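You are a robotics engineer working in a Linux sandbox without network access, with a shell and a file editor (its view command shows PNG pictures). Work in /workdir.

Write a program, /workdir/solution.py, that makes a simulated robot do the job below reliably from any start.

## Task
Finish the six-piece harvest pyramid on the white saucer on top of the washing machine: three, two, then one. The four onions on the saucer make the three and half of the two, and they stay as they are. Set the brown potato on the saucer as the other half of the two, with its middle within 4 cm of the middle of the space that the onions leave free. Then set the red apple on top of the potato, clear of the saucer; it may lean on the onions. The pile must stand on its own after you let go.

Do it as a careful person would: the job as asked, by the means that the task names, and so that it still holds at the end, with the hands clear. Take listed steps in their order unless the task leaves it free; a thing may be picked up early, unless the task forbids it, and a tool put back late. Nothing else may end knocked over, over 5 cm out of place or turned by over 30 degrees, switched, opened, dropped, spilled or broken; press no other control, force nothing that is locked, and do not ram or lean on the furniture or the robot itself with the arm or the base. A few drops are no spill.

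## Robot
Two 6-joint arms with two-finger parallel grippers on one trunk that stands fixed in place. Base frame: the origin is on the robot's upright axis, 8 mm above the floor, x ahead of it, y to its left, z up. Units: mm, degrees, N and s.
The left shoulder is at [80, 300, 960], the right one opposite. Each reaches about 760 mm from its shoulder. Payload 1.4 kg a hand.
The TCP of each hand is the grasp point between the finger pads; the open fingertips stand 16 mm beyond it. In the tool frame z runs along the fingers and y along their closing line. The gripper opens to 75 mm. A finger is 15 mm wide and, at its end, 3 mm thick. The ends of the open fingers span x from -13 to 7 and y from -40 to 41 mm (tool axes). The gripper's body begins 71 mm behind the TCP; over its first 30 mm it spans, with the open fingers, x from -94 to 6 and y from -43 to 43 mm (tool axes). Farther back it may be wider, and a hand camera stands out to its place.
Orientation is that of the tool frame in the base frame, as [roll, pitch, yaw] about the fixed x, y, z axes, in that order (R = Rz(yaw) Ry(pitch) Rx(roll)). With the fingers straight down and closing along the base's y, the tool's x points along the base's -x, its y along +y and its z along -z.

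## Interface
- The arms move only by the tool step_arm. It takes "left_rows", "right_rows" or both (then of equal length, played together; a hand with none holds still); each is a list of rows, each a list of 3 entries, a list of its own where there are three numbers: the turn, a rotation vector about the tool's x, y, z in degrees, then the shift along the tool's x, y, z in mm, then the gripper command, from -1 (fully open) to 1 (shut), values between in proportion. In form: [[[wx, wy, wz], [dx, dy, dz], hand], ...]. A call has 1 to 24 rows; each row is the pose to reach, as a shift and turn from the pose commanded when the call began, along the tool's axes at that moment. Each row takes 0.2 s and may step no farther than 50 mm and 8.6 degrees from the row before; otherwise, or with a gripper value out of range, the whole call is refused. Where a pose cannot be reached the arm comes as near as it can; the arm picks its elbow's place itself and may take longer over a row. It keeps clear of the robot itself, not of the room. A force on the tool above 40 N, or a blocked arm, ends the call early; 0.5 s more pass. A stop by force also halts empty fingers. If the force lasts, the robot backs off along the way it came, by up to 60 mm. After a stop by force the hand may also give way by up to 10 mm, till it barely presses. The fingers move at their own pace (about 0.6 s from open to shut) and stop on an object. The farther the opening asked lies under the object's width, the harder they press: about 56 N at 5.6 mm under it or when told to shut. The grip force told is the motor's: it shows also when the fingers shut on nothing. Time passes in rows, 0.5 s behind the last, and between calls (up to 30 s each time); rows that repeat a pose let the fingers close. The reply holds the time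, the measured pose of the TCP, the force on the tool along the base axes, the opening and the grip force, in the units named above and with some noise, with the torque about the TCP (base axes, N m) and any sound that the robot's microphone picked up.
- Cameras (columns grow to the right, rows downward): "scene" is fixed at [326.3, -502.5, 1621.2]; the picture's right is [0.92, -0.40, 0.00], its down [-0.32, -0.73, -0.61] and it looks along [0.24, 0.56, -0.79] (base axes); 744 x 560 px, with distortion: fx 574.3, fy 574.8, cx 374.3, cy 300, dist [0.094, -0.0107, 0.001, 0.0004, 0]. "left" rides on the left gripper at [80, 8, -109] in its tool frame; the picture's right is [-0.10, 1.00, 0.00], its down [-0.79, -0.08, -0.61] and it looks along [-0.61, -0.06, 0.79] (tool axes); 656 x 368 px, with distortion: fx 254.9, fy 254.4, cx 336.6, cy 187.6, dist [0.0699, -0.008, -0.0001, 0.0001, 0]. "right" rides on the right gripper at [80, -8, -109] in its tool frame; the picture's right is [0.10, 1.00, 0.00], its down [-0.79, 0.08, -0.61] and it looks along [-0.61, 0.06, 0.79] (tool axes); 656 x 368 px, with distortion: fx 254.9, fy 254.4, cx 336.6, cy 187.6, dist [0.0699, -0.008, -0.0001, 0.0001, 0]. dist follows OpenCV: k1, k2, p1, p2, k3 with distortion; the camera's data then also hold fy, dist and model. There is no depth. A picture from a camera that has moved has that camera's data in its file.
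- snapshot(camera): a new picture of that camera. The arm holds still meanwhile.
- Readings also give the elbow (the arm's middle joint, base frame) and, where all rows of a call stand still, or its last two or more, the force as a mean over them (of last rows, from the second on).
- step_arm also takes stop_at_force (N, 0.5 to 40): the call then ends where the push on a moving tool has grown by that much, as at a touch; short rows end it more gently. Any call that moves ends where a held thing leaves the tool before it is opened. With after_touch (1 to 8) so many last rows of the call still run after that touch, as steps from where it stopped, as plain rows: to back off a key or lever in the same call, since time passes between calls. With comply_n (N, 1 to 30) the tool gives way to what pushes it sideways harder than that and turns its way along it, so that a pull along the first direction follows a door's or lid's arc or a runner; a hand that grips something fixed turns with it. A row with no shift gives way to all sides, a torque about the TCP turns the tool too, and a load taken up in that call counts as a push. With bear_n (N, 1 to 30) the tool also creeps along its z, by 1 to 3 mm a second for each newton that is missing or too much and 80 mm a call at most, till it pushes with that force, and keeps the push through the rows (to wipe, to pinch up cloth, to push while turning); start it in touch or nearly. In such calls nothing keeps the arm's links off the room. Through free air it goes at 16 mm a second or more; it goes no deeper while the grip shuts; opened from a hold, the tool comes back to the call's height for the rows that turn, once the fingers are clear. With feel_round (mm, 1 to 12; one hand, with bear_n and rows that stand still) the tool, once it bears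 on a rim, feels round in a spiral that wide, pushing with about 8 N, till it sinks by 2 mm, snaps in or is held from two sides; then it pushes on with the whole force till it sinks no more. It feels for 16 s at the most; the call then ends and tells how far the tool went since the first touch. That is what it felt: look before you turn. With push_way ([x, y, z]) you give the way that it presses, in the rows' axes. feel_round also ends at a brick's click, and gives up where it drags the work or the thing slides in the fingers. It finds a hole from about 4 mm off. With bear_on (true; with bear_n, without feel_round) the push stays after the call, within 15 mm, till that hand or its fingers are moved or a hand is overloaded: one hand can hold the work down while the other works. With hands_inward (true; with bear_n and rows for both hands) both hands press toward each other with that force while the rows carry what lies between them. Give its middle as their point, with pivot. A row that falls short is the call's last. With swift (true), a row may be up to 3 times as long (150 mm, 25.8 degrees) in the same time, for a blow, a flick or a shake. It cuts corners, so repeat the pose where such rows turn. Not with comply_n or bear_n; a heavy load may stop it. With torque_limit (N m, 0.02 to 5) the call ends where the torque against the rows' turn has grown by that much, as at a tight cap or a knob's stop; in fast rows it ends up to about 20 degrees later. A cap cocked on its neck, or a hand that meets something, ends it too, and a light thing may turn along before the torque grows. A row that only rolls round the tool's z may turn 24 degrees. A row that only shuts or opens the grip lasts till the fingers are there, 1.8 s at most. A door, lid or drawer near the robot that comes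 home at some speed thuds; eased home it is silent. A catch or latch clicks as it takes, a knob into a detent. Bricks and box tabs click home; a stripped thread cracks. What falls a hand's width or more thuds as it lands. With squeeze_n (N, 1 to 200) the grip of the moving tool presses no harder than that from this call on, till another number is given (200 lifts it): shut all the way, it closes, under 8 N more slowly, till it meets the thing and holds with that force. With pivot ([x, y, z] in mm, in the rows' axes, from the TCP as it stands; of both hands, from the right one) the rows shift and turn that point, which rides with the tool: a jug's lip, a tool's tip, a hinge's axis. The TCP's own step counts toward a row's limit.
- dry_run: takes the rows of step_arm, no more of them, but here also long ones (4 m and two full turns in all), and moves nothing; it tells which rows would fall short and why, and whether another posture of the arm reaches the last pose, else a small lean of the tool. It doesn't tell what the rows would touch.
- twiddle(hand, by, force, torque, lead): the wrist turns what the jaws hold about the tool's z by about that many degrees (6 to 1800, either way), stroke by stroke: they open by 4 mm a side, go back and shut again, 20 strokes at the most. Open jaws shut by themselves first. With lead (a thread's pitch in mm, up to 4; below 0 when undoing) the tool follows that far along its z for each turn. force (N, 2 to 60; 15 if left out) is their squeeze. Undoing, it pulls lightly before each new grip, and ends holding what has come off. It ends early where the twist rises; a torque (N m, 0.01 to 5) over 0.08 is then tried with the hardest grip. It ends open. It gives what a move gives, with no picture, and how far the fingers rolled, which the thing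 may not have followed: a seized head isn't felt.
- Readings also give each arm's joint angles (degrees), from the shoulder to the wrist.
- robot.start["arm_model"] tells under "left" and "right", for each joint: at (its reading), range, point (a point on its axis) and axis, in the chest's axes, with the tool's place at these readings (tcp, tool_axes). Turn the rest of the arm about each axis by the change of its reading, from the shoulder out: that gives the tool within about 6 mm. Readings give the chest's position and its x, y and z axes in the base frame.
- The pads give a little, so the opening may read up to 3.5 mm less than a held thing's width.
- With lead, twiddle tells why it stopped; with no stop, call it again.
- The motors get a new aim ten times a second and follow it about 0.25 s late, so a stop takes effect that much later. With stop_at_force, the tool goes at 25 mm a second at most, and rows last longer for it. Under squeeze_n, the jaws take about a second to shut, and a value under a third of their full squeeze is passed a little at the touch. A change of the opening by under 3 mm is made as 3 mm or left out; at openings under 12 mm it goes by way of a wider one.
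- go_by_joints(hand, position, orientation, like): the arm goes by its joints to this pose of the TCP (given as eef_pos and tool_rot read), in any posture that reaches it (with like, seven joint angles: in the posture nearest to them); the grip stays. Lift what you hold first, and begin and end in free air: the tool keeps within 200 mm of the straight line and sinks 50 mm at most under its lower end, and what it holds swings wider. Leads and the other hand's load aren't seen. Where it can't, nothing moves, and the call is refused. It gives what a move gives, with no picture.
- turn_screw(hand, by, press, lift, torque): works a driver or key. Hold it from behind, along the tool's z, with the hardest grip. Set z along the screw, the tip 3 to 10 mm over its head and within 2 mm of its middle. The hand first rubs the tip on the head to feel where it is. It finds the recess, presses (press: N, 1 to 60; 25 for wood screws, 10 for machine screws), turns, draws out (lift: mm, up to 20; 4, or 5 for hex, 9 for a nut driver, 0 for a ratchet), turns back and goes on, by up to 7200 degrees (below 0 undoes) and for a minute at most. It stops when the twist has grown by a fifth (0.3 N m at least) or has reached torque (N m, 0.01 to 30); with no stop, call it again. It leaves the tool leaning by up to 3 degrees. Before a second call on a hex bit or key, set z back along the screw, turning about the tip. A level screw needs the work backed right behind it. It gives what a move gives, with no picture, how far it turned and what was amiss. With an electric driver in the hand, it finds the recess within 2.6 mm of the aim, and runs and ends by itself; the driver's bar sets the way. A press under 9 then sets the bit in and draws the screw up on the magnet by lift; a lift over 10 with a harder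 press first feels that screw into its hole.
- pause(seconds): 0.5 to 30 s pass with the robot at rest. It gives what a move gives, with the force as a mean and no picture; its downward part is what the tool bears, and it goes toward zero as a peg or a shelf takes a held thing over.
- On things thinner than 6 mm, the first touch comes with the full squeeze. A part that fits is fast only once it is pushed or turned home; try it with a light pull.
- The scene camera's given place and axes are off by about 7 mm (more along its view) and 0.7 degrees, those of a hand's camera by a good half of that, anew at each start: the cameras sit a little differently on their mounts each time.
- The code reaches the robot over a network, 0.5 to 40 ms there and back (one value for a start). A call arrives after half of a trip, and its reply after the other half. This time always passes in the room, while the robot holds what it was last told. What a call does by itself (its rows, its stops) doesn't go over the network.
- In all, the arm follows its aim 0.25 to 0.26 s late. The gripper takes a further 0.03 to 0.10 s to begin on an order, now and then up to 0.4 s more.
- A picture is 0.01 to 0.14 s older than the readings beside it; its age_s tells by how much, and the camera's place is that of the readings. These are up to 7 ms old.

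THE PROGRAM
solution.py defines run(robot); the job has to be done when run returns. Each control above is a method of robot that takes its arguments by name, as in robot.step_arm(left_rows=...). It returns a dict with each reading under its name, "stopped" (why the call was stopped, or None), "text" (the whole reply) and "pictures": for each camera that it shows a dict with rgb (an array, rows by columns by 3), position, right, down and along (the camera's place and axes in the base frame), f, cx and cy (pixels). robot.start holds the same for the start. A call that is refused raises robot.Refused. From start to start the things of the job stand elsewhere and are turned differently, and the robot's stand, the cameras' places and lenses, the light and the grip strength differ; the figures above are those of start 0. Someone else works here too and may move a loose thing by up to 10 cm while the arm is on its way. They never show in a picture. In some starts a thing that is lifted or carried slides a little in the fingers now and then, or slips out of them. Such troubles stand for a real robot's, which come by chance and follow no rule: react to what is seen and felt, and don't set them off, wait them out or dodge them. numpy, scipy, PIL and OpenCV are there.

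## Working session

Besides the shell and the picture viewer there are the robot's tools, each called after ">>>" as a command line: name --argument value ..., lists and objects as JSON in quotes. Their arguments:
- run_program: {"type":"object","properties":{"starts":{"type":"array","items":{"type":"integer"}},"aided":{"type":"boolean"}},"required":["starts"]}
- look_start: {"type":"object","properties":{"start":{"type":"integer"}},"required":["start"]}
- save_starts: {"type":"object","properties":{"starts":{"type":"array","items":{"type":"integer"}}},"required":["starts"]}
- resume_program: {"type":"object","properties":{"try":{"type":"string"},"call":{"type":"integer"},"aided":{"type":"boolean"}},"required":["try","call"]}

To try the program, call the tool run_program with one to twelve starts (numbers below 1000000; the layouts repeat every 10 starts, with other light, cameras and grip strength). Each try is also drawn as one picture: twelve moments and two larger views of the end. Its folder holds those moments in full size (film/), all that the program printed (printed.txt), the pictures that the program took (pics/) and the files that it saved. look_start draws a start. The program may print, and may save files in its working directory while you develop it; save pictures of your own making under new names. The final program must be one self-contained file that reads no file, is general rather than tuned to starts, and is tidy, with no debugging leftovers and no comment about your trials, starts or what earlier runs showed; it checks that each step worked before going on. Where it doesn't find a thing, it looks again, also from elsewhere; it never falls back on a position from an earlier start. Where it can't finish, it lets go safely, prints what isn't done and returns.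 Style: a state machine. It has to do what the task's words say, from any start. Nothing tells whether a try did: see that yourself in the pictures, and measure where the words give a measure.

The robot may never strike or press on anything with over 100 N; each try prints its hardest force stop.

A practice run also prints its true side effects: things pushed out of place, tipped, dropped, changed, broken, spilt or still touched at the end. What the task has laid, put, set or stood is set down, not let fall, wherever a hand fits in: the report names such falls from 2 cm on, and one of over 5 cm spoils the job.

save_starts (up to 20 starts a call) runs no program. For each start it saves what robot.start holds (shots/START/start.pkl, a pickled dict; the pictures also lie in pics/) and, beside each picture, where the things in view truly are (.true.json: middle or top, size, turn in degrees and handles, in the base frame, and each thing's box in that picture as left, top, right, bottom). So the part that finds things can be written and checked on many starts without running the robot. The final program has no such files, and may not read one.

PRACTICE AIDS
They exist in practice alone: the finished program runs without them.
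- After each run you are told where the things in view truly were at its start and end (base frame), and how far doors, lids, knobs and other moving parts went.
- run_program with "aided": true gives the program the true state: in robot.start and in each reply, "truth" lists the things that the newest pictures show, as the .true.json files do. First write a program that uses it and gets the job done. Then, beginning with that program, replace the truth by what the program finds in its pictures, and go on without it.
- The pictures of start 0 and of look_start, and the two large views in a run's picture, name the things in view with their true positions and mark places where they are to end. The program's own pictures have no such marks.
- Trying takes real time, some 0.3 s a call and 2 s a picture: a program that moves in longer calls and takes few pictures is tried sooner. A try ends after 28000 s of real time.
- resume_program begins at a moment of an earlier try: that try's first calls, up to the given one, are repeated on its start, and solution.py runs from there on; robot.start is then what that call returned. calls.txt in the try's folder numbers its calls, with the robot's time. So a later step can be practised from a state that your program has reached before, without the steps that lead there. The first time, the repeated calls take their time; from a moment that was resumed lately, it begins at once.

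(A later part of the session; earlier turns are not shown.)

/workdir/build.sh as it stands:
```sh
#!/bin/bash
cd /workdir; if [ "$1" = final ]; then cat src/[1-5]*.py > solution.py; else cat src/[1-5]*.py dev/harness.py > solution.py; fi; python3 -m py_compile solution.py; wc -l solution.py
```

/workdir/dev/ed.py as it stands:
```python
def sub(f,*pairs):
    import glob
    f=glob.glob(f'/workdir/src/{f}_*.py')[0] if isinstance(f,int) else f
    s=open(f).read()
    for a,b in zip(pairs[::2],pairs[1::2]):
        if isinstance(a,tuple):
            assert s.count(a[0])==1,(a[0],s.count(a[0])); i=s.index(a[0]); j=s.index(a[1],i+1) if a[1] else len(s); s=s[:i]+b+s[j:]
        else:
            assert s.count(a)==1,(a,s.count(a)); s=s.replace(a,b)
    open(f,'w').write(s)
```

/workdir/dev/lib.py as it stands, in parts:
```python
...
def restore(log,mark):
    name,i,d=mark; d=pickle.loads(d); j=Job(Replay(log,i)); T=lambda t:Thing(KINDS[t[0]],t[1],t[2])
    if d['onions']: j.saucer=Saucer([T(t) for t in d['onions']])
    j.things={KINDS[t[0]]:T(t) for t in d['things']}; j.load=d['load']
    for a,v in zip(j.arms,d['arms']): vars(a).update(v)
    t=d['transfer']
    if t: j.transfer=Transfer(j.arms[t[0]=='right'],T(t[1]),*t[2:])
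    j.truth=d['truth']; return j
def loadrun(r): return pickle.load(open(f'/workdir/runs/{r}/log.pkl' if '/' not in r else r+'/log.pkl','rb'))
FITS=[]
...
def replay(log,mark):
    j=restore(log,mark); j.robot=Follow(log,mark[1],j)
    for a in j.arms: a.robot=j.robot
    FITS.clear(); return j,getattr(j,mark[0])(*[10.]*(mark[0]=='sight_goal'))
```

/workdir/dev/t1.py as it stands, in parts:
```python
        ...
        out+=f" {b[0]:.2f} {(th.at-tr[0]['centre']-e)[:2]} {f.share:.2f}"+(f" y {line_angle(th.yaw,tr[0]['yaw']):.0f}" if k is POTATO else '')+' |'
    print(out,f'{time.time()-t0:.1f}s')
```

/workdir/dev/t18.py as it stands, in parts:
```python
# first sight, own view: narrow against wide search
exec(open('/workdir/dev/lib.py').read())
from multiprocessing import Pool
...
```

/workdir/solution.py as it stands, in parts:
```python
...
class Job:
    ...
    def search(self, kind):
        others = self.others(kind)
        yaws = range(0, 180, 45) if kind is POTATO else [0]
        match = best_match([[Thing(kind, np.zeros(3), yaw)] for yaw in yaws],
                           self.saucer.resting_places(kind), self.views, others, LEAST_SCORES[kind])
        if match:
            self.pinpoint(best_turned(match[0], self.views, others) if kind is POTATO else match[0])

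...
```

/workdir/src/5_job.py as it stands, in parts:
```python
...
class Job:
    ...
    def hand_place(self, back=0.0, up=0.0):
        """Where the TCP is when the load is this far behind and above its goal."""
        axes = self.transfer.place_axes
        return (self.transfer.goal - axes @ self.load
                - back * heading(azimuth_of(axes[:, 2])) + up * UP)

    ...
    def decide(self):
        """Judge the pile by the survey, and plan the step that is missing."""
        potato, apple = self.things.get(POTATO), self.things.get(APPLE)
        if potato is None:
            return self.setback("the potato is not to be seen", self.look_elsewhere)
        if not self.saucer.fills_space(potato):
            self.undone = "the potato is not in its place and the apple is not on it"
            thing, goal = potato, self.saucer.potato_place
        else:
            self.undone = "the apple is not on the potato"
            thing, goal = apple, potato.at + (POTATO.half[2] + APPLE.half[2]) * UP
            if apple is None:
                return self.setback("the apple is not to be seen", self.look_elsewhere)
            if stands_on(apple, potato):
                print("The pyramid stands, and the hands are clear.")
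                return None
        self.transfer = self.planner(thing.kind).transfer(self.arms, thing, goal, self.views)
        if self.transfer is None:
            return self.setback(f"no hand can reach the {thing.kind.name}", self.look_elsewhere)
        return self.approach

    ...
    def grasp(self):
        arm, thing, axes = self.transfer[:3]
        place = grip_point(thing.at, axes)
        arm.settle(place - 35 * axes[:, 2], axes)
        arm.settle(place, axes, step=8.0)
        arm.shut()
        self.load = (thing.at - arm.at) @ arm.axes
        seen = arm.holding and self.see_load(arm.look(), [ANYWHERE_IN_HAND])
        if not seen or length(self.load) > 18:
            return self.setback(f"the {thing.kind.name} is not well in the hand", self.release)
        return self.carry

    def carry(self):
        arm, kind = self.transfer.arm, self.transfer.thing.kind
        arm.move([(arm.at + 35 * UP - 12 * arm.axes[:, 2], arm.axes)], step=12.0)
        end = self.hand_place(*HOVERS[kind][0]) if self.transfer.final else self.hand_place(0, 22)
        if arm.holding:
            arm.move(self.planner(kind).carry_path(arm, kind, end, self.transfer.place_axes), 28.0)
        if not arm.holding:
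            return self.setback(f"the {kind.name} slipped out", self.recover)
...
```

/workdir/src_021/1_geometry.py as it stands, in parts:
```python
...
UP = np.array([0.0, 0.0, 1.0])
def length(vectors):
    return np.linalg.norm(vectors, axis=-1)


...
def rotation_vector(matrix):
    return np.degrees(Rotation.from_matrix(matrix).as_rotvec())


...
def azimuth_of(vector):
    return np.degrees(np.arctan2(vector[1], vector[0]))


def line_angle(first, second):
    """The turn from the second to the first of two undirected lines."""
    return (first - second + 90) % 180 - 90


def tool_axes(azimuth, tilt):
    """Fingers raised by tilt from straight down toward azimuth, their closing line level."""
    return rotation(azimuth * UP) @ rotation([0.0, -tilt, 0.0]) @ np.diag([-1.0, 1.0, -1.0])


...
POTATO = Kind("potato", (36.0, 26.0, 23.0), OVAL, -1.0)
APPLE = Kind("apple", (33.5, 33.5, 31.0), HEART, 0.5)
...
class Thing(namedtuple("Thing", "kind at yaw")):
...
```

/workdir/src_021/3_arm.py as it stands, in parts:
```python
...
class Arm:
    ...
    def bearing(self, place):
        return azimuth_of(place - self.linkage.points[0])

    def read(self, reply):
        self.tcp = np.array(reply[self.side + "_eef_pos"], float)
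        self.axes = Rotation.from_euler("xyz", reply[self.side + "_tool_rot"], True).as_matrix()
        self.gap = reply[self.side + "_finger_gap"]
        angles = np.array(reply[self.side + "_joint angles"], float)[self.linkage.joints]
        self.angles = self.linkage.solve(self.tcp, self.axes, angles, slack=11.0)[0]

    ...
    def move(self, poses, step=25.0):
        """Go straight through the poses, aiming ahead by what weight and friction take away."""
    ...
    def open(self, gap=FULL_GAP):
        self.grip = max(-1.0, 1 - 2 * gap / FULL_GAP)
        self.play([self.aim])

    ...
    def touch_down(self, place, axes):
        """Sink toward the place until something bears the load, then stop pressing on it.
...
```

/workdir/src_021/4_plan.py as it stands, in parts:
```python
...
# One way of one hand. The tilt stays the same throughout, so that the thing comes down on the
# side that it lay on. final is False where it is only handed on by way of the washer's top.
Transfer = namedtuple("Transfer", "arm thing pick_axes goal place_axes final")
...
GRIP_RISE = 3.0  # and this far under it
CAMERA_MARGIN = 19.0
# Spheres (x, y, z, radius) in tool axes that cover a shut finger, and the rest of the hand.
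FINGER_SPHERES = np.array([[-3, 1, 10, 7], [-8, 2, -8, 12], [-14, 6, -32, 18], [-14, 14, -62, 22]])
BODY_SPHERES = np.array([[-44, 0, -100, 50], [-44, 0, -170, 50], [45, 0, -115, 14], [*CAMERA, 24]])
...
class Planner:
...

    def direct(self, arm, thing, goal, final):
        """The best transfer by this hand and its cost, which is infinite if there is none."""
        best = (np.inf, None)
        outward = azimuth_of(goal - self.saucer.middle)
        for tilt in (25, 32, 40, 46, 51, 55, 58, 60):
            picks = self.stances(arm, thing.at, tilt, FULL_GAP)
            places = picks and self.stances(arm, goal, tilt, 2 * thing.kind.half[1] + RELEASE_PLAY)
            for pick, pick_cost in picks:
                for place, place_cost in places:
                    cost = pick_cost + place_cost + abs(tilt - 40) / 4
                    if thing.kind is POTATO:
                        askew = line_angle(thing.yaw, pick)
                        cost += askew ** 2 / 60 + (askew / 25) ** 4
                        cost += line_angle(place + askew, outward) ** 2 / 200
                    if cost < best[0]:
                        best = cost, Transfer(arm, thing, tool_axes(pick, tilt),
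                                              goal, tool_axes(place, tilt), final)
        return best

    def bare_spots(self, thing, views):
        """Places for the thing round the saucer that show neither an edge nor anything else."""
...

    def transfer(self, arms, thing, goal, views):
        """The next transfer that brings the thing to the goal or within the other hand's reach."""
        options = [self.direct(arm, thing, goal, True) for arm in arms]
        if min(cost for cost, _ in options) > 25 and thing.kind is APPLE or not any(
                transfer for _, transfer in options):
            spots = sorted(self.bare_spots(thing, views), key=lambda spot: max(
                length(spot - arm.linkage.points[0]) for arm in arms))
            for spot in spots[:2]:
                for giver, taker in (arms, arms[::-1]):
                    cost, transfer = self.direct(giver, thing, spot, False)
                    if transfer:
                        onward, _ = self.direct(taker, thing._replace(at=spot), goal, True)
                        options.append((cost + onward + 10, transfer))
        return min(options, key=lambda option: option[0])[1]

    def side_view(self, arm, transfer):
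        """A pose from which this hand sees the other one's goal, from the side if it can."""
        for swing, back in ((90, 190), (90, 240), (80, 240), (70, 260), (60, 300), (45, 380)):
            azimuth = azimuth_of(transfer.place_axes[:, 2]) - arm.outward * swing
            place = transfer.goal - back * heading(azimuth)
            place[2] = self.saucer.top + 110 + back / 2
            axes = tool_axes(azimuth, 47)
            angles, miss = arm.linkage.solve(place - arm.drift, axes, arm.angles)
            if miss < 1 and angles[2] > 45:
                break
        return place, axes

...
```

View /workdir/pics/a.png

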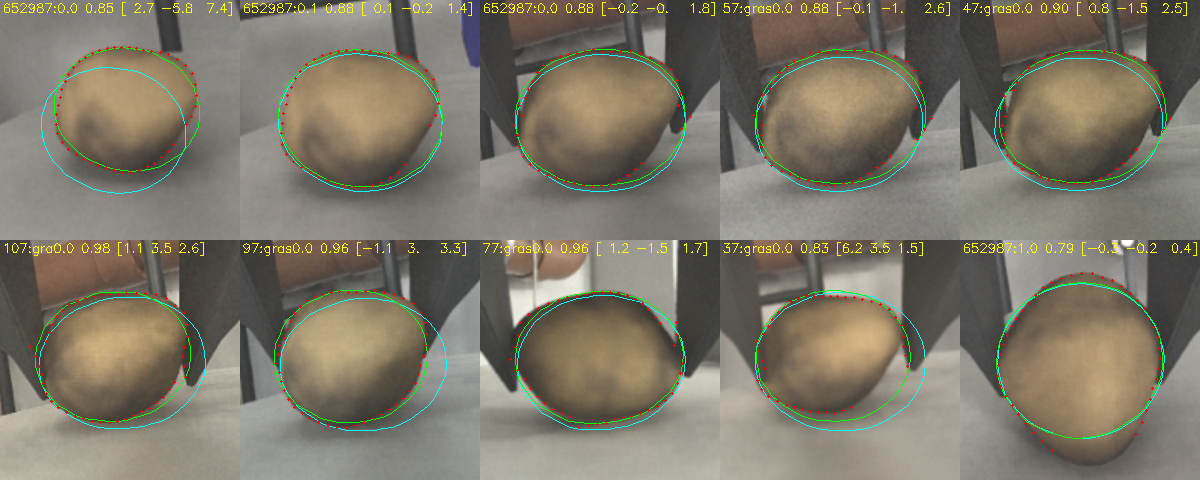

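```bash
cd /workdir && cp -r src src_023 && python3 - <<'E'
exec(open('dev/ed.py').read())
sub(4,
'''# side that it lay on. final is False where it is only handed on by way of the washer's top.''',
'''# side that it lay on. final is False where it is only set on the washer's top to be taken anew.''',
'''CAMERA_MARGIN = 19.0
''','''CAMERA_MARGIN = 19.0
SAFE_ASKEW = 22.0  # held more slantwise than this, the potato should not be carried far
''',
'''    def direct(self, arm, thing, goal, final):
        """The best transfer by this hand and its cost, which is infinite if there is none."""
        best = (np.inf, None)
        outward = azimuth_of(goal - self.saucer.middle)
''','''    def direct(self, arm, thing, goal, taker=None):
        """The best transfer by this hand and its cost, which is infinite if there is none.

        The taker is the hand that is to bring the thing on from the goal.
        """
        best = (np.inf, None)
        lengthwise = taker.bearing(goal) if taker else azimuth_of(goal - self.saucer.middle)
''',
'''                        cost += line_angle(place + askew, outward) ** 2 / 200
''','''                        cost += max(0, abs(askew) - SAFE_ASKEW) * length(goal - thing.at) / 40
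                        cost += line_angle(place + askew, lengthwise) ** 2 / 200
''',
'''goal, tool_axes(place, tilt), final)''','''goal, tool_axes(place, tilt), taker is None)''',
('''    def transfer(self, arms''','''    def side_view'''),
'''    def transfer(self, arms, thing, goal, views):
        """The next transfer: to the goal, toward the other hand, or a turn on the spot."""
        options = [self.direct(arm, thing, goal) for arm in arms]
        least = min(cost for cost, _ in options)
        detours = [(arm, thing.at, arm) for arm in arms if thing.kind is POTATO]
        if least == np.inf or least > 25 and thing.kind is APPLE:
            spots = sorted(self.bare_spots(thing, views), key=lambda spot: max(
                length(spot - arm.linkage.points[0]) for arm in arms))
            detours += [(giver, spot, taker)
                        for spot in spots[:2] for giver, taker in (arms, arms[::-1])]
        for giver, spot, taker in detours:
            cost, transfer = self.direct(giver, thing, spot, taker)
            if transfer:
                turn = rotation_vector(transfer.place_axes @ transfer.pick_axes.T)[2]
                onward, _ = self.direct(taker, Thing(thing.kind, spot, thing.yaw + turn), goal)
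                options.append((cost + onward + 10, transfer))
        return min(options, key=lambda option: option[0])[1]

''')
E
cat > dev/t20.py <<'E'
# replay the decisions and compare with what was done
exec(open('/workdir/dev/lib.py').read())
for r in sorted(sum([glob.glob('/workdir/runs/'+a) for a in sys.argv[1:]],[]),key=lambda r:r[-1]):
    log,marks=loadrun(r); o=[]
    for k,m in enumerate(marks[:-2]):
        if m[0]=='survey' and marks[k+2][0]=='approach':
            j,_=replay(log,m); t0=time.time(); j.decide(); t=j.transfer; old=pickle.loads(marks[k+2][2])['transfer']
            f=lambda side,pa,pl,fin:f"{side[0]}{np.degrees(np.arccos(-pa[2,2])):.0f}/{azimuth_of(pa[:,2]):.0f}>{azimuth_of(pl[:,2]):.0f}{'' if fin else '*'}"
            a,b=f(t.arm.side,t.pick_axes,t.place_axes,t.final),f(old[0],old[2],old[4],old[5])
            o.append(f"{t.thing.kind.name[0]} {a}"+('' if a==b else f' (was {b})')+f' {time.time()-t0:.1f}s')
    print(r.split('/')[-1],' | '.join(o))
E
python3 dev/t20.py '023*' '019*' 018_start77 021_start97
```

```text
023_start731840 p l46/-25>-27 2.5s | a r60/11>33* 5.4s | a l55/-32>-19 1.7s
019_start100 p l51/-19>-29 2.4s | a r60/9>34* 5.4s | a l55/-31>-21 1.5s
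023_start208451 p l55/-9>-25 1.8s | a r51/15>32* 5.9s | a l60/-29>-18 1.8s
019_start101 p l51/-11>-19 1.9s | a r46/14>32* 5.5s | a l60/-32>-19 1.6s
023_start99172 p l55/-54>-20 1.7s | a r51/7>34 1.1s
019_start102 p l55/-53>-19 1.8s | a r51/7>34 1.1s
023_start564023 p l40/-38>-22 1.3s | a r40/15>42 0.8s
019_start103 p l40/-57>-23 1.1s | a r40/14>39 0.9s
023_start410694 p l46/37>-28 1.9s | a r60/14>29* 5.2s | a l46/-35>-19 1.5s
019_start104 p l46/35>-21 1.9s | a r60/14>28* 5.0s | a l46/-36>-21 1.4s
023_start877315 p l46/-1>-28 2.1s | a r51/3>31 1.3s
019_start105 p l46/-1>-27 2.2s | a r55/4>31 1.4s
023_start35566 p l40/4>-36 1.4s | a r40/2>37 0.9s
019_start106 p l40/4>-35 1.6s | a r40/1>36 0.9s
023_start652987 p l55/29>-35* (was l55/29>-36) 2.6s | p l46/1>-36 1.9s | a r40/-10>23 0.7s
019_start107 p l55/30>-34* (was l55/30>-36) 2.4s | a r40/-2>22 0.8s
018_start77 p l55/-67>-3* (was l55/-67>-36) 2.6s | a r40/-3>22 0.8s
021_start97 p l55/29>-35* (was l55/29>-36) 2.6s | p r55/40>-37 (was l55/25>-36) 2.9s | a r46/-5>19 0.8s | a r32/-18>19 0.4s
023_start143208 p l40/-2>-25 2.2s | a r58/10>35 1.4s
019_start108 p l46/-4>-25 2.4s | a r60/8>33 1.6s
023_start920439 p l40/51>-27 2.0s | a r46/23>41 0.9s
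019_start109 p l40/49>-29 2.1s | a r46/21>40 0.9s
```

```bash
cd /workdir && ./build.sh
```

```text
1084 solution.py
```

>>> run_program --starts '[117,2127,33137,444147,5157]'

```text
start 117: the program ran to its end; ended at 138 s after 122 calls; force stops 0; side effects: none; picture: runs/024_start117/film.png
truly, at the start (base frame, mm): potato middle [641.0, 107.0, 870.0], turned -118.0 degrees; pot saucer middle [546.0, -164.0, 861.0], turned -6.0 degrees; apple middle [642.0, -326.0, 878.0], turned 163.0 degrees; washing machine power button middle [348.0, -305.0, 800.0], slid to -0.0 (shut 0.0, open 3.0); washing machine start button middle [348.0, -305.0, 754.0], slid to -0.0 (shut 0.0, open 3.0); onion middle [508.0, -195.0, 902.0], turned -6.0 degrees; onion middle [557.0, -227.0, 902.0], turned -6.0 degrees; detergent drawer middle [455.0, 131.0, 765.0], slid to 0.0 (shut 0.0, open 140.0); onion middle [568.0, -167.0, 902.0], turned -6.0 degrees; onion middle [570.0, -106.0, 902.0], turned -6.0 degrees; washing machine programme dial middle [363.0, -50.0, 775.0], turned to -0.0 degrees (shut 0.0, open 240.0); walnut middle [692.0, -13.0, 863.0], turned -6.0 degrees
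truly, at the end (base frame, mm): potato middle [497.0, -123.0, 898.0], turned 161.0 degrees; pot saucer middle [546.0, -164.0, 861.0], turned -6.0 degrees; apple middle [499.0, -122.0, 952.0], turned -173.0 degrees; onion middle [508.0, -195.0, 902.0], turned -6.0 degrees; onion middle [557.0, -227.0, 902.0], turned -6.0 degrees; washing machine power button middle [348.0, -305.0, 800.0], slid to -0.0 (shut 0.0, open 3.0); onion middle [568.0, -167.0, 902.0], turned -6.0 degrees; onion middle [570.0, -106.0, 902.0], turned -6.0 degrees; washing machine start button middle [348.0, -305.0, 754.0], slid to -0.0 (shut 0.0, open 3.0); detergent drawer middle [455.0, 131.0, 765.0], slid to 0.0 (shut 0.0, open 140.0); washing machine programme dial middle [363.0, -50.0, 775.0], turned to -0.0 degrees (shut 0.0, open 240.0)
truly, parts that move: washing machine power button slides from 0 (shut) to 3 (open) mm: -0 at the start, -0 to -0 on the way, -0 at the end; washing machine start button slides from 0 (shut) to 3 (open) mm: -0 at the start, -0 to -0 on the way, -0 at the end; detergent drawer slides from 0 (shut) to 140 (open) mm: 0 at the start, 0 to 0 on the way, 0 at the end; washing machine programme dial turns from 0 (shut) to 240 (open) degrees: -0 at the start, -0 to -0 on the way, -0 at the end

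start 2127: the program ran to its end; ended at 143 s after 129 calls; force stops 0; side effects: none; picture: runs/024_start2127/film.png
truly, at the start (base frame, mm): potato middle [641.0, 107.0, 879.0], turned -118.0 degrees; pot saucer middle [546.0, -164.0, 870.0], turned -6.0 degrees; apple middle [642.0, -326.0, 887.0], turned 163.0 degrees; washing machine power button middle [348.0, -305.0, 809.0], slid to -0.0 (shut 0.0, open 3.0); washing machine start button middle [348.0, -305.0, 763.0], slid to -0.0 (shut 0.0, open 3.0); onion middle [508.0, -195.0, 911.0], turned -6.0 degrees; onion middle [557.0, -227.0, 911.0], turned -6.0 degrees; detergent drawer middle [455.0, 131.0, 774.0], slid to 0.0 (shut 0.0, open 140.0); onion middle [568.0, -167.0, 911.0], turned -6.0 degrees; onion middle [570.0, -106.0, 911.0], turned -6.0 degrees; washing machine programme dial middle [363.0, -50.0, 784.0], turned to -0.0 degrees (shut 0.0, open 240.0); walnut middle [692.0, -13.0, 872.0], turned -6.0 degrees
truly, at the end (base frame, mm): potato middle [498.0, -119.0, 907.0], turned 146.0 degrees; pot saucer middle [546.0, -164.0, 870.0], turned -6.0 degrees; apple middle [499.0, -117.0, 961.0], turned -173.0 degrees; onion middle [508.0, -195.0, 911.0], turned -6.0 degrees; washing machine power button middle [348.0, -305.0, 809.0], slid to -0.0 (shut 0.0, open 3.0); onion middle [557.0, -227.0, 911.0], turned -6.0 degrees; onion middle [568.0, -167.0, 911.0], turned -6.0 degrees; washing machine start button middle [348.0, -305.0, 763.0], slid to -0.0 (shut 0.0, open 3.0); onion middle [570.0, -106.0, 911.0], turned -6.0 degrees; detergent drawer middle [455.0, 131.0, 774.0], slid to 0.0 (shut 0.0, open 140.0); washing machine programme dial middle [363.0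, -50.0, 784.0], turned to -0.0 degrees (shut 0.0, open 240.0)
truly, parts that move: washing machine power button slides from 0 (shut) to 3 (open) mm: -0 at the start, -0 to -0 on the way, -0 at the end; washing machine start button slides from 0 (shut) to 3 (open) mm: -0 at the start, -0 to -0 on the way, -0 at the end; detergent drawer slides from 0 (shut) to 140 (open) mm: 0 at the start, 0 to 0 on the way, 0 at the end; washing machine programme dial turns from 0 (shut) to 240 (open) degrees: -0 at the start, -0 to -0 on the way, -0 at the end

start 33137: the program ran to its end; ended at 155 s after 130 calls; force stops 0; side effects: none; picture: runs/024_start33137/film.png
truly, at the start (base frame, mm): potato middle [641.0, 107.0, 868.0], turned -118.0 degrees; pot saucer middle [546.0, -164.0, 859.0], turned -6.0 degrees; apple middle [642.0, -326.0, 876.0], turned 163.0 degrees; washing machine power button middle [348.0, -305.0, 798.0], slid to -0.0 (shut 0.0, open 3.0); washing machine start button middle [348.0, -305.0, 752.0], slid to -0.0 (shut 0.0, open 3.0); onion middle [508.0, -195.0, 900.0], turned -6.0 degrees; onion middle [557.0, -227.0, 900.0], turned -6.0 degrees; detergent drawer middle [455.0, 131.0, 763.0], slid to 0.0 (shut 0.0, open 140.0); onion middle [568.0, -167.0, 900.0], turned -6.0 degrees; onion middle [570.0, -106.0, 900.0], turned -6.0 degrees; washing machine programme dial middle [363.0, -50.0, 773.0], turned to -0.0 degrees (shut 0.0, open 240.0); walnut middle [692.0, -13.0, 861.0], turned -6.0 degrees
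truly, at the end (base frame, mm): potato middle [498.0, -122.0, 896.0], turned 162.0 degrees; pot saucer middle [546.0, -164.0, 859.0], turned -6.0 degrees; apple middle [500.0, -123.0, 950.0], turned -179.0 degrees; onion middle [509.0, -195.0, 900.0], turned -6.0 degrees; onion middle [557.0, -227.0, 900.0], turned -6.0 degrees; washing machine power button middle [348.0, -305.0, 798.0], slid to -0.0 (shut 0.0, open 3.0); onion middle [568.0, -167.0, 900.0], turned -6.0 degrees; onion middle [570.0, -106.0, 900.0], turned -6.0 degrees; washing machine start button middle [348.0, -305.0, 752.0], slid to -0.0 (shut 0.0, open 3.0); detergent drawer middle [455.0, 131.0, 763.0], slid to 0.0 (shut 0.0, open 140.0); washing machine programme dial middle [363.0, -50.0, 773.0], turned to -0.0 degrees (shut 0.0, open 240.0)
truly, parts that move: washing machine power button slides from 0 (shut) to 3 (open) mm: -0 at the start, -0 to -0 on the way, -0 at the end; washing machine start button slides from 0 (shut) to 3 (open) mm: -0 at the start, -0 to -0 on the way, -0 at the end; detergent drawer slides from 0 (shut) to 140 (open) mm: 0 at the start, 0 to 0 on the way, 0 at the end; washing machine programme dial turns from 0 (shut) to 240 (open) degrees: -0 at the start, -0 to -0 on the way, -0 at the end

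start 444147: the program ran to its end; ended at 142 s after 131 calls; force stops 0; side effects: none; picture: runs/024_start444147/film.png
truly, at the start (base frame, mm): potato middle [641.0, 107.0, 877.0], turned -118.0 degrees; pot saucer middle [546.0, -164.0, 868.0], turned -6.0 degrees; apple middle [642.0, -326.0, 885.0], turned 163.0 degrees; washing machine power button middle [348.0, -305.0, 807.0], slid to -0.0 (shut 0.0, open 3.0); washing machine start button middle [348.0, -305.0, 761.0], slid to -0.0 (shut 0.0, open 3.0); onion middle [508.0, -195.0, 909.0], turned -6.0 degrees; onion middle [557.0, -227.0, 909.0], turned -6.0 degrees; detergent drawer middle [455.0, 131.0, 772.0], slid to 0.0 (shut 0.0, open 140.0); onion middle [568.0, -167.0, 909.0], turned -6.0 degrees; onion middle [570.0, -106.0, 909.0], turned -6.0 degrees; washing machine programme dial middle [363.0, -50.0, 782.0], turned to -0.0 degrees (shut 0.0, open 240.0); walnut middle [692.0, -13.0, 870.0], turned -6.0 degrees
truly, at the end (base frame, mm): potato middle [503.0, -125.0, 905.0], turned 153.0 degrees; pot saucer middle [546.0, -164.0, 868.0], turned -6.0 degrees; apple middle [506.0, -128.0, 959.0], turned 180.0 degrees; onion middle [508.0, -195.0, 909.0], turned -6.0 degrees; onion middle [557.0, -227.0, 909.0], turned -6.0 degrees; washing machine power button middle [348.0, -305.0, 807.0], slid to -0.0 (shut 0.0, open 3.0); onion middle [568.0, -167.0, 909.0], turned -6.0 degrees; washing machine start button middle [348.0, -305.0, 761.0], slid to -0.0 (shut 0.0, open 3.0); onion middle [570.0, -106.0, 909.0], turned -6.0 degrees; detergent drawer middle [455.0, 131.0, 772.0], slid to 0.0 (shut 0.0, open 140.0); washing machine programme dial middle [363.0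, -50.0, 782.0], turned to -0.0 degrees (shut 0.0, open 240.0)
truly, parts that move: washing machine power button slides from 0 (shut) to 3 (open) mm: -0 at the start, -0 to -0 on the way, -0 at the end; washing machine start button slides from 0 (shut) to 3 (open) mm: -0 at the start, -0 to -0 on the way, -0 at the end; detergent drawer slides from 0 (shut) to 140 (open) mm: 0 at the start, 0 to 0 on the way, 0 at the end; washing machine programme dial turns from 0 (shut) to 240 (open) degrees: -0 at the start, -0 to -0 on the way, -0 at the end

start 5157: the program ran to its end; ended at 134 s after 116 calls; force stops 0; side effects: none; picture: runs/024_start5157/film.png
truly, at the start (base frame, mm): potato middle [641.0, 107.0, 879.0], turned -118.0 degrees; pot saucer middle [546.0, -164.0, 870.0], turned -6.0 degrees; apple middle [642.0, -326.0, 887.0], turned 163.0 degrees; washing machine power button middle [348.0, -305.0, 809.0], slid to -0.0 (shut 0.0, open 3.0); washing machine start button middle [348.0, -305.0, 763.0], slid to -0.0 (shut 0.0, open 3.0); onion middle [508.0, -195.0, 911.0], turned -6.0 degrees; onion middle [557.0, -227.0, 911.0], turned -6.0 degrees; detergent drawer middle [455.0, 131.0, 774.0], slid to 0.0 (shut 0.0, open 140.0); onion middle [568.0, -167.0, 911.0], turned -6.0 degrees; onion middle [570.0, -106.0, 911.0], turned -6.0 degrees; washing machine programme dial middle [363.0, -50.0, 784.0], turned to -0.0 degrees (shut 0.0, open 240.0); walnut middle [692.0, -13.0, 872.0], turned -6.0 degrees
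truly, at the end (base frame, mm): potato middle [504.0, -121.0, 907.0], turned 161.0 degrees; pot saucer middle [546.0, -164.0, 870.0], turned -6.0 degrees; apple middle [507.0, -122.0, 961.0], turned -178.0 degrees; onion middle [508.0, -195.0, 911.0], turned -6.0 degrees; washing machine power button middle [348.0, -305.0, 809.0], slid to -0.0 (shut 0.0, open 3.0); onion middle [557.0, -227.0, 911.0], turned -6.0 degrees; onion middle [568.0, -167.0, 911.0], turned -6.0 degrees; washing machine start button middle [348.0, -305.0, 763.0], slid to -0.0 (shut 0.0, open 3.0); onion middle [570.0, -106.0, 911.0], turned -6.0 degrees; detergent drawer middle [455.0, 131.0, 774.0], slid to 0.0 (shut 0.0, open 140.0); washing machine programme dial middle [363.0, -50.0, 784.0], turned to -0.0 degrees (shut 0.0, open 240.0)
truly, parts that move: washing machine power button slides from 0 (shut) to 3 (open) mm: -0 at the start, -0 to -0 on the way, -0 at the end; washing machine start button slides from 0 (shut) to 3 (open) mm: -0 at the start, -0 to -0 on the way, -0 at the end; detergent drawer slides from 0 (shut) to 140 (open) mm: 0 at the start, 0 to 0 on the way, 0 at the end; washing machine programme dial turns from 0 (shut) to 240 (open) degrees: -0 at the start, -0 to -0 on the way, -0 at the end
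```

```bash
cd /workdir && for f in runs/024_*/out.txt; do echo $f; grep -E "Setback|Not done|stands|Trace|plan|grasp|survey" $f | sed -E 's/saucer \[[^]]*\]//; s/nut .*//; s/apple \[[^]]*\] y-?0//; s/ +/ /g' | cut -c1-130 | grep -v -E "plan right apple|gap 6[5-7]"; done
```

```text
runs/024_start117/out.txt
[9 t9] survey 3 potato [ 94.2 274.4 21.2] y61 
[9 t9] plan left potato tilt 55 az 31 -> -33 [632.7 129. 869.7] False
[20 t27] grasp drift [-3.4 26.8 -5.4] load [1.7 1.7 4.3] gap 52.4 q3 48 
[41 t49] survey 3 potato [ 97.9 269.1 21.5] y153 
[41 t49] plan left potato tilt 46 az -25 -> -35 [ 490.2 -102.4 899.3] True
[54 t66] grasp drift [ -6.9 28.7 -11.3] load [2. 0.4 5.3] gap 50.0 q3 61 
[81 t95] survey 3 potato [-46.2 42.9 50. ] y165 
[90 t107] grasp drift [-1.6 24.2 0. ] load [ 3.2 -0.2 6. ] gap 63.7 q3 69 
[122 t138] survey 3 potato [-47.3 43.5 48.5] y165 
The pyramid stands, and the hands are clear.
runs/024_start2127/out.txt
[9 t8] survey 3 potato [ 93.5 278.1 21.7] y61 
[9 t8] plan left potato tilt 55 az 29 -> -35 [638.4 103.9 871.1] False
[22 t27] grasp drift [ 1.7 0.5 -14. ] load [-7.8 3.5 1.2] gap 53.0 q3 52 
[46 t52] survey 3 potato [ 99.3 269.3 21.8] y165 
[46 t52] plan left potato tilt 51 az -11 -> -37 [ 497.6 -130.4 900.3] True
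[58 t69] grasp drift [ -4.2 1.1 -19.4] load [ 2.1 -0. 4.2] gap 51.7 q3 68 
[88 t100] survey 3 potato [-46.7 48. 50.1] y150 
[98 t113] grasp drift [ 2.2 -6.8 -8.6] load [4.2 0.1 6.5] gap 64.3 q3 66 
[129 t143] survey 3 potato [-47.4 48.9 49.3] y150 
The pyramid stands, and the hands are clear.
runs/024_start33137/out.txt
[9 t8] survey 3 potato [ 92.6 272.6 22. ] y63 
[9 t8] plan left potato tilt 55 az 30 -> -34 [639.8 117.2 871.3] False
[18 t25] grasp drift [ 0.9 13.3 -1.1] load [0.2 2.4 4.5] gap 56.7 q3 49 
Setback: a move ended early (stopped in row 6 (left hand): the held thing left the tool; the commanded pose is now the measured on
[26 t35] survey 3 potato [ 70.3 268.9 22.5] y62 
[26 t35] plan left potato tilt 55 az 29 -> -35 [617.2 113.5 871.6] False
[36 t52] grasp drift [ 2.1 15.2 -0.4] load [-0. 1.3 5.2] gap 53.2 q3 61 
[52 t70] survey 3 potato [ 73.1 263.3 22. ] y150 
[52 t70] plan left potato tilt 46 az -27 -> -35 [ 500.8 -110.9 900. ] True
[61 t84] grasp drift [-0.6 17.7 -7. ] load [4. 0. 5.4] gap 50.1 q3 71 
[91 t114] survey 3 potato [-49.1 44.7 50.1] y162 
[100 t126] grasp drift [ 2.5 11.6 3. ] load [ 2.1 -0.3 7. ] gap 64.0 q3 68 
[130 t155] survey 3 potato [-48.3 45.6 49.6] y163 
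The pyramid stands, and the hands are clear.
runs/024_start444147/out.txt
[9 t9] survey 3 potato [ 94.8 273.9 21.6] y61 
[9 t9] plan left potato tilt 55 az 30 -> -34 [636.1 107.6 871.1] False
[18 t24] grasp drift [ -1.9 3.9 -10.7] load [2.4 1.9 2.6] gap 56.4 q3 49 
Setback: a move ended early (stopped in row 1 (left hand): the held thing left the tool; the commanded pose is now the measured on
[51 t56] survey 3 potato [ 94.9 274.7 22.1] y150 
[51 t56] plan left potato tilt 51 az -26 -> -36 [ 493.8 -123. 900.5] True
[61 t72] grasp drift [ -4.9 8.8 -17. ] load [3.3 0.5 5.9] gap 51.0 q3 73 
[91 t101] survey 3 potato [-40.2 42. 50.1] y150 
[104 t116] grasp drift [-2.7 0.5 -5.9] load [1.3 0.3 5.8] gap 64.6 q3 66 
[131 t142] survey 3 potato [-41.2 41.6 47.9] y153 
The pyramid stands, and the hands are clear.
runs/024_start5157/out.txt
[9 t8] survey 3 potato [ 92.5 275.1 22.1] y61 
[9 t8] plan left potato tilt 55 az 31 -> -33 [624.4 130.1 869.6] False
[18 t25] grasp drift [-11.1 27.6 -15.1] load [1. 2. 5.3] gap 53.2 q3 46 
[36 t45] survey 3 potato [ 96.3 267.7 22.1] y149 
[36 t45] plan left potato tilt 51 az -25 -> -35 [ 485.5 -101.4 898.2] True
[50 t65] grasp drift [-15.8 29.1 -21.7] load [4.4 0.5 5.4] gap 50.2 q3 70 
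[77 t93] survey 3 potato [-41.5 45.6 49.5] y163 
[86 t105] grasp drift [-11.4 24.6 -11.1] load [0.3 0.2 6.2] gap 63.5 q3 68 
[116 t133] survey 3 potato [-40.7 42.7 48.9] y165 
The pyramid stands, and the hands are clear.
```

```bash
cd /workdir && head -2 runs/018_start77/out.txt | cut -c1-200 && python3 - <<'E'
exec(open('dev/ed.py').read())
sub(5,
'''is not well in the hand", self.release)
        return self.carry
''','''is not well in the hand", self.release)
        return self.swivel if np.array_equal(self.transfer.goal, thing.at) else self.carry

    def swivel(self):
        """Turn the potato where it lies. It is barely lifted, as a slantwise grip may lose it."""
        arm, axes = self.transfer.arm, self.transfer.place_axes
        arm.move([(arm.at + 14 * UP, arm.axes), (self.hand_place(0, 14), axes)], step=7.0)
        arm.touch_down(self.hand_place(), axes)
        return self.release
''')
E
./build.sh
```

```text
[9 t8] survey 3 saucer [ 541.  -169.3  878.2] apple [  94.3 -159.6   30. ] y0 potato [ 93.  274.6  22.5] y74 nut [145.7 149.6  13.6] y0  TRUE p [ 95. 271.  23.] y-118 t0 a [  96. -162.   31.] y163 t0 
[9 t8] plan left potato tilt 55 az -67 -> -36 [ 494.5 -124.7  901.2] True
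1091 solution.py
```

>>> run_program --starts '[33137,444147,652987,77]' --aided true

```text
start 33137: the program ran to its end; ended at 128 s after 111 calls; force stops 0; side effects: none; picture: runs/025_start33137/film.png
truly, at the start (base frame, mm): potato middle [641.0, 107.0, 868.0], turned -118.0 degrees; pot saucer middle [546.0, -164.0, 859.0], turned -6.0 degrees; apple middle [642.0, -326.0, 876.0], turned 163.0 degrees; washing machine power button middle [348.0, -305.0, 798.0], slid to -0.0 (shut 0.0, open 3.0); washing machine start button middle [348.0, -305.0, 752.0], slid to -0.0 (shut 0.0, open 3.0); onion middle [508.0, -195.0, 900.0], turned -6.0 degrees; onion middle [557.0, -227.0, 900.0], turned -6.0 degrees; detergent drawer middle [455.0, 131.0, 763.0], slid to 0.0 (shut 0.0, open 140.0); onion middle [568.0, -167.0, 900.0], turned -6.0 degrees; onion middle [570.0, -106.0, 900.0], turned -6.0 degrees; washing machine programme dial middle [363.0, -50.0, 773.0], turned to -0.0 degrees (shut 0.0, open 240.0); walnut middle [692.0, -13.0, 861.0], turned -6.0 degrees
truly, at the end (base frame, mm): potato middle [498.0, -123.0, 897.0], turned 143.0 degrees; pot saucer middle [546.0, -164.0, 859.0], turned -6.0 degrees; apple middle [496.0, -124.0, 952.0], turned -174.0 degrees; onion middle [508.0, -195.0, 900.0], turned -6.0 degrees; onion middle [557.0, -227.0, 900.0], turned -6.0 degrees; washing machine power button middle [348.0, -305.0, 798.0], slid to -0.0 (shut 0.0, open 3.0); onion middle [568.0, -167.0, 900.0], turned -6.0 degrees; onion middle [570.0, -106.0, 900.0], turned -6.0 degrees; washing machine start button middle [348.0, -305.0, 752.0], slid to -0.0 (shut 0.0, open 3.0); detergent drawer middle [455.0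, 131.0, 763.0], slid to 0.0 (shut 0.0, open 140.0); washing machine programme dial middle [363.0, -50.0, 773.0], turned to -0.0 degrees (shut 0.0, open 240.0)
truly, parts that move: washing machine power button slides from 0 (shut) to 3 (open) mm: -0 at the start, -0 to -0 on the way, -0 at the end; washing machine start button slides from 0 (shut) to 3 (open) mm: -0 at the start, -0 to -0 on the way, -0 at the end; detergent drawer slides from 0 (shut) to 140 (open) mm: 0 at the start, 0 to 0 on the way, 0 at the end; washing machine programme dial turns from 0 (shut) to 240 (open) degrees: -0 at the start, -0 to -0 on the way, -0 at the end

start 444147: the program ran to its end; ended at 129 s after 117 calls; force stops 0; side effects: none; picture: runs/025_start444147/film.png
truly, at the start (base frame, mm): potato middle [641.0, 107.0, 877.0], turned -118.0 degrees; pot saucer middle [546.0, -164.0, 868.0], turned -6.0 degrees; apple middle [642.0, -326.0, 885.0], turned 163.0 degrees; washing machine power button middle [348.0, -305.0, 807.0], slid to -0.0 (shut 0.0, open 3.0); washing machine start button middle [348.0, -305.0, 761.0], slid to -0.0 (shut 0.0, open 3.0); onion middle [508.0, -195.0, 909.0], turned -6.0 degrees; onion middle [557.0, -227.0, 909.0], turned -6.0 degrees; detergent drawer middle [455.0, 131.0, 772.0], slid to 0.0 (shut 0.0, open 140.0); onion middle [568.0, -167.0, 909.0], turned -6.0 degrees; onion middle [570.0, -106.0, 909.0], turned -6.0 degrees; washing machine programme dial middle [363.0, -50.0, 782.0], turned to -0.0 degrees (shut 0.0, open 240.0); walnut middle [692.0, -13.0, 870.0], turned -6.0 degrees
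truly, at the end (base frame, mm): potato middle [497.0, -121.0, 905.0], turned 146.0 degrees; pot saucer middle [546.0, -164.0, 868.0], turned -6.0 degrees; apple middle [499.0, -122.0, 959.0], turned -177.0 degrees; onion middle [508.0, -195.0, 909.0], turned -6.0 degrees; onion middle [557.0, -227.0, 909.0], turned -6.0 degrees; onion middle [568.0, -167.0, 909.0], turned -6.0 degrees; onion middle [570.0, -106.0, 909.0], turned -6.0 degrees; washing machine start button middle [348.0, -305.0, 761.0], slid to -0.0 (shut 0.0, open 3.0); detergent drawer middle [455.0, 131.0, 772.0], slid to 0.0 (shut 0.0, open 140.0); washing machine programme dial middle [363.0, -50.0, 782.0], turned to -0.0 degrees (shut 0.0, open 240.0)
truly, parts that move: washing machine power button slides from 0 (shut) to 3 (open) mm: -0 at the start, -0 to -0 on the way, -0 at the end; washing machine start button slides from 0 (shut) to 3 (open) mm: -0 at the start, -0 to -0 on the way, -0 at the end; detergent drawer slides from 0 (shut) to 140 (open) mm: 0 at the start, 0 to 0 on the way, 0 at the end; washing machine programme dial turns from 0 (shut) to 240 (open) degrees: -0 at the start, -0 to -0 on the way, -0 at the end

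start 652987: the program ran to its end; ended at 124 s after 110 calls; force stops 0; side effects: none; picture: runs/025_start652987/film.png
truly, at the start (base frame, mm): potato middle [641.0, 107.0, 877.0], turned -118.0 degrees; pot saucer middle [546.0, -164.0, 868.0], turned -6.0 degrees; apple middle [642.0, -326.0, 885.0], turned 163.0 degrees; washing machine power button middle [348.0, -305.0, 807.0], slid to -0.0 (shut 0.0, open 3.0); washing machine start button middle [348.0, -305.0, 761.0], slid to -0.0 (shut 0.0, open 3.0); onion middle [508.0, -195.0, 909.0], turned -6.0 degrees; onion middle [557.0, -227.0, 909.0], turned -6.0 degrees; detergent drawer middle [455.0, 131.0, 771.0], slid to 0.0 (shut 0.0, open 140.0); onion middle [568.0, -167.0, 909.0], turned -6.0 degrees; onion middle [570.0, -106.0, 909.0], turned -6.0 degrees; washing machine programme dial middle [363.0, -50.0, 782.0], turned to -0.0 degrees (shut 0.0, open 240.0); walnut middle [692.0, -13.0, 869.0], turned -6.0 degrees
truly, at the end (base frame, mm): potato middle [498.0, -119.0, 905.0], turned 162.0 degrees; pot saucer middle [546.0, -164.0, 868.0], turned -6.0 degrees; apple middle [502.0, -117.0, 959.0], turned -172.0 degrees; onion middle [509.0, -195.0, 909.0], turned -6.0 degrees; washing machine power button middle [348.0, -305.0, 807.0], slid to -0.0 (shut 0.0, open 3.0); onion middle [557.0, -227.0, 909.0], turned -6.0 degrees; onion middle [568.0, -167.0, 909.0], turned -6.0 degrees; washing machine start button middle [348.0, -305.0, 761.0], slid to -0.0 (shut 0.0, open 3.0); onion middle [570.0, -106.0, 909.0], turned -6.0 degrees; detergent drawer middle [455.0, 131.0, 771.0], slid to 0.0 (shut 0.0, open 140.0); washing machine programme dial middle [363.0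, -50.0, 782.0], turned to -0.0 degrees (shut 0.0, open 240.0)
truly, parts that move: washing machine power button slides from 0 (shut) to 3 (open) mm: -0 at the start, -0 to -0 on the way, -0 at the end; washing machine start button slides from 0 (shut) to 3 (open) mm: -0 at the start, -0 to -0 on the way, -0 at the end; detergent drawer slides from 0 (shut) to 140 (open) mm: 0 at the start, 0 to 0 on the way, 0 at the end; washing machine programme dial turns from 0 (shut) to 240 (open) degrees: -0 at the start, -0 to -0 on the way, -0 at the end

start 77: the program ran to its end; ended at 130 s after 116 calls; force stops 0; side effects: none; picture: runs/025_start77/film.png
truly, at the start (base frame, mm): potato middle [641.0, 107.0, 880.0], turned -118.0 degrees; pot saucer middle [546.0, -164.0, 871.0], turned -6.0 degrees; apple middle [642.0, -326.0, 888.0], turned 163.0 degrees; washing machine power button middle [348.0, -305.0, 810.0], slid to -0.0 (shut 0.0, open 3.0); washing machine start button middle [348.0, -305.0, 764.0], slid to -0.0 (shut 0.0, open 3.0); onion middle [508.0, -195.0, 912.0], turned -6.0 degrees; onion middle [557.0, -227.0, 912.0], turned -6.0 degrees; detergent drawer middle [455.0, 131.0, 775.0], slid to 0.0 (shut 0.0, open 140.0); onion middle [568.0, -167.0, 912.0], turned -6.0 degrees; onion middle [570.0, -106.0, 912.0], turned -6.0 degrees; washing machine programme dial middle [363.0, -50.0, 785.0], turned to -0.0 degrees (shut 0.0, open 240.0); walnut middle [692.0, -13.0, 872.0], turned -6.0 degrees
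truly, at the end (base frame, mm): potato middle [499.0, -119.0, 908.0], turned 155.0 degrees; pot saucer middle [546.0, -164.0, 871.0], turned -6.0 degrees; apple middle [502.0, -116.0, 962.0], turned -173.0 degrees; onion middle [508.0, -195.0, 912.0], turned -6.0 degrees; washing machine power button middle [348.0, -305.0, 810.0], slid to -0.0 (shut 0.0, open 3.0); onion middle [557.0, -227.0, 912.0], turned -6.0 degrees; onion middle [568.0, -167.0, 912.0], turned -6.0 degrees; washing machine start button middle [348.0, -305.0, 764.0], slid to -0.0 (shut 0.0, open 3.0); onion middle [570.0, -106.0, 912.0], turned -6.0 degrees; detergent drawer middle [455.0, 131.0, 775.0], slid to 0.0 (shut 0.0, open 140.0); washing machine programme dial middle [363.0, -50.0, 785.0], turned to -0.0 degrees (shut 0.0, open 240.0)
truly, parts that move: washing machine power button slides from 0 (shut) to 3 (open) mm: -0 at the start, -0 to -0 on the way, -0 at the end; washing machine start button slides from 0 (shut) to 3 (open) mm: -0 at the start, -0 to -0 on the way, -0 at the end; detergent drawer slides from 0 (shut) to 140 (open) mm: 0 at the start, 0 to 0 on the way, 0 at the end; washing machine programme dial turns from 0 (shut) to 240 (open) degrees: -0 at the start, -0 to -0 on the way, -0 at the end
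```

```bash
cd /workdir && for f in runs/025_*/out.txt; do echo $f; grep -E "Setback|Not done|stands|Trace|plan|grasp" $f | sed -E 's/TRUE.*//; s/drift.*gap/gap/; s/ +/ /g' | cut -c1-110 | grep -v -E "plan right apple|gap 6[4-7]"; done; python3 - <<'E'
exec(open('dev/lib.py').read())
for r in sorted(glob.glob('runs/025*')):
    log,marks=loadrun(r); a=[m[1] for m in marks if m[0]=='grasp'][0]; b=[m[1] for m in marks if m[0]=='survey'][1]; z0=[t for t in log[0][2]['truth'] if t['name']=='potato'][0]['centre'][2]
    print(r[-6:],*[f"{t['centre'][2]-z0:.0f}/{t['yaw']:.0f}/g{x['left_finger_gap']:.0f}/F{x['left_contact_force'][2]:.0f}" for n,kw,x in log[a:b] if n=='step_arm' and x['left_finger_gap']<73 for t in x['truth'] if t['name']=='potato'])
E
```

```text
runs/025_start33137/out.txt
[9 t8] plan left potato tilt 55 az 30 -> -34 [639.8 117. 871.4] False
[19 t26] grasp gap 54.0 q3 49 
[32 t41] plan left potato tilt 46 az -25 -> -35 [ 500.9 -111.2 900.1] True
[45 t59] grasp gap 47.8 q3 61 
The pyramid stands, and the hands are clear.
runs/025_start444147/out.txt
[9 t8] plan left potato tilt 55 az 30 -> -34 [636.2 107.8 871.2] False
[22 t27] grasp gap 54.1 q3 49 
[34 t41] plan left potato tilt 51 az -11 -> -36 [ 493.9 -122.9 900.5] True
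[47 t58] grasp gap 51.7 q3 71 
The pyramid stands, and the hands are clear.
runs/025_start652987/out.txt
[9 t8] plan left potato tilt 55 az 29 -> -35 [633.3 108.2 874.4] False
[18 t24] grasp gap 53.6 q3 51 
[32 t40] plan left potato tilt 46 az -27 -> -36 [ 490.2 -116.3 903.6] True
[41 t55] grasp gap 50.2 q3 60 
The pyramid stands, and the hands are clear.
runs/025_start77/out.txt
[9 t8] plan left potato tilt 55 az 29 -> -35 [634.9 105.2 872.5] False
[19 t25] grasp gap 50.5 q3 48 
[33 t41] plan left potato tilt 51 az -27 -> -36 [ 494.4 -124.9 901.2] True
[44 t57] grasp gap 50.9 q3 69 
The pyramid stands, and the hands are clear.
t33137 0/-124/g54/F0 1/171/g52/F-0 1/170/g52/F3 1/170/g52/F2 1/170/g52/F2 1/170/g52/F4 1/170/g52/F-1 2/166/g65/F1 3/165/g65/F-3
444147 0/-124/g54/F2 1/171/g53/F-1 1/171/g53/F0 1/171/g53/F1 1/171/g53/F1 1/171/g53/F0 0/172/g66/F0 0/172/g66/F-0
652987 0/-125/g54/F0 1/171/g53/F0 1/171/g53/F1 1/171/g53/F-0 1/171/g53/F1 0/171/g53/F2 0/171/g53/F3 0/171/g53/F-1 0/171/g66/F-1 0/171/g66/F-1
tart77 0/-133/g50/F2 1/164/g50/F-1 1/164/g50/F-0 1/164/g50/F0 1/164/g50/F2 1/164/g50/F2 0/164/g50/F2 0/164/g50/F-1 0/164/g63/F-0 0/164/g63/F-0
```

```bash
cd /workdir && python3 - <<'E'
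exec(open('dev/ed.py').read())
sub(5,"arm.move([(arm.at + 14 * UP, arm.axes), (self.hand_place(0, 14), axes)], step=7.0)","arm.move([(arm.at + 17 * UP, arm.axes), (self.hand_place(0, 20), axes)], step=7.0)")
E
./build.sh final; python3 - <<'E'
import ast,re,collections
s=open('/workdir/solution.py').read(); t=ast.parse(s)
names=[n.name for n in ast.walk(t) if isinstance(n,(ast.FunctionDef,ast.ClassDef))]+[x.id for n in t.body if isinstance(n,ast.Assign) for x in n.targets]
print('unused:',[n for n in set(names) if len(re.findall(r'\b'+n+r'\b',s))<2 and not n.startswith('__')])
print('long:',[i for i,l in enumerate(s.split('\n'),1) if len(l)>100])
print([l.strip() for l in s.split('\n') if re.search(r'truth|pickle|[^.f] open\(|print\(|harness|FAULT|TODO',l)])
E
tail -5 solution.py; cp solution.py solution_final_a.py
```

```text
1035 solution.py
unused: []
long: []
['print("Setback:", trouble)', 'print("The pyramid stands, and the hands are clear.")', 'print("The hands could not be cleared:", halt)', 'print(f"Not done: {self.undone}. Last trouble: {self.trouble}.")']
        return None


def run(robot):
    Job(robot).run()
```

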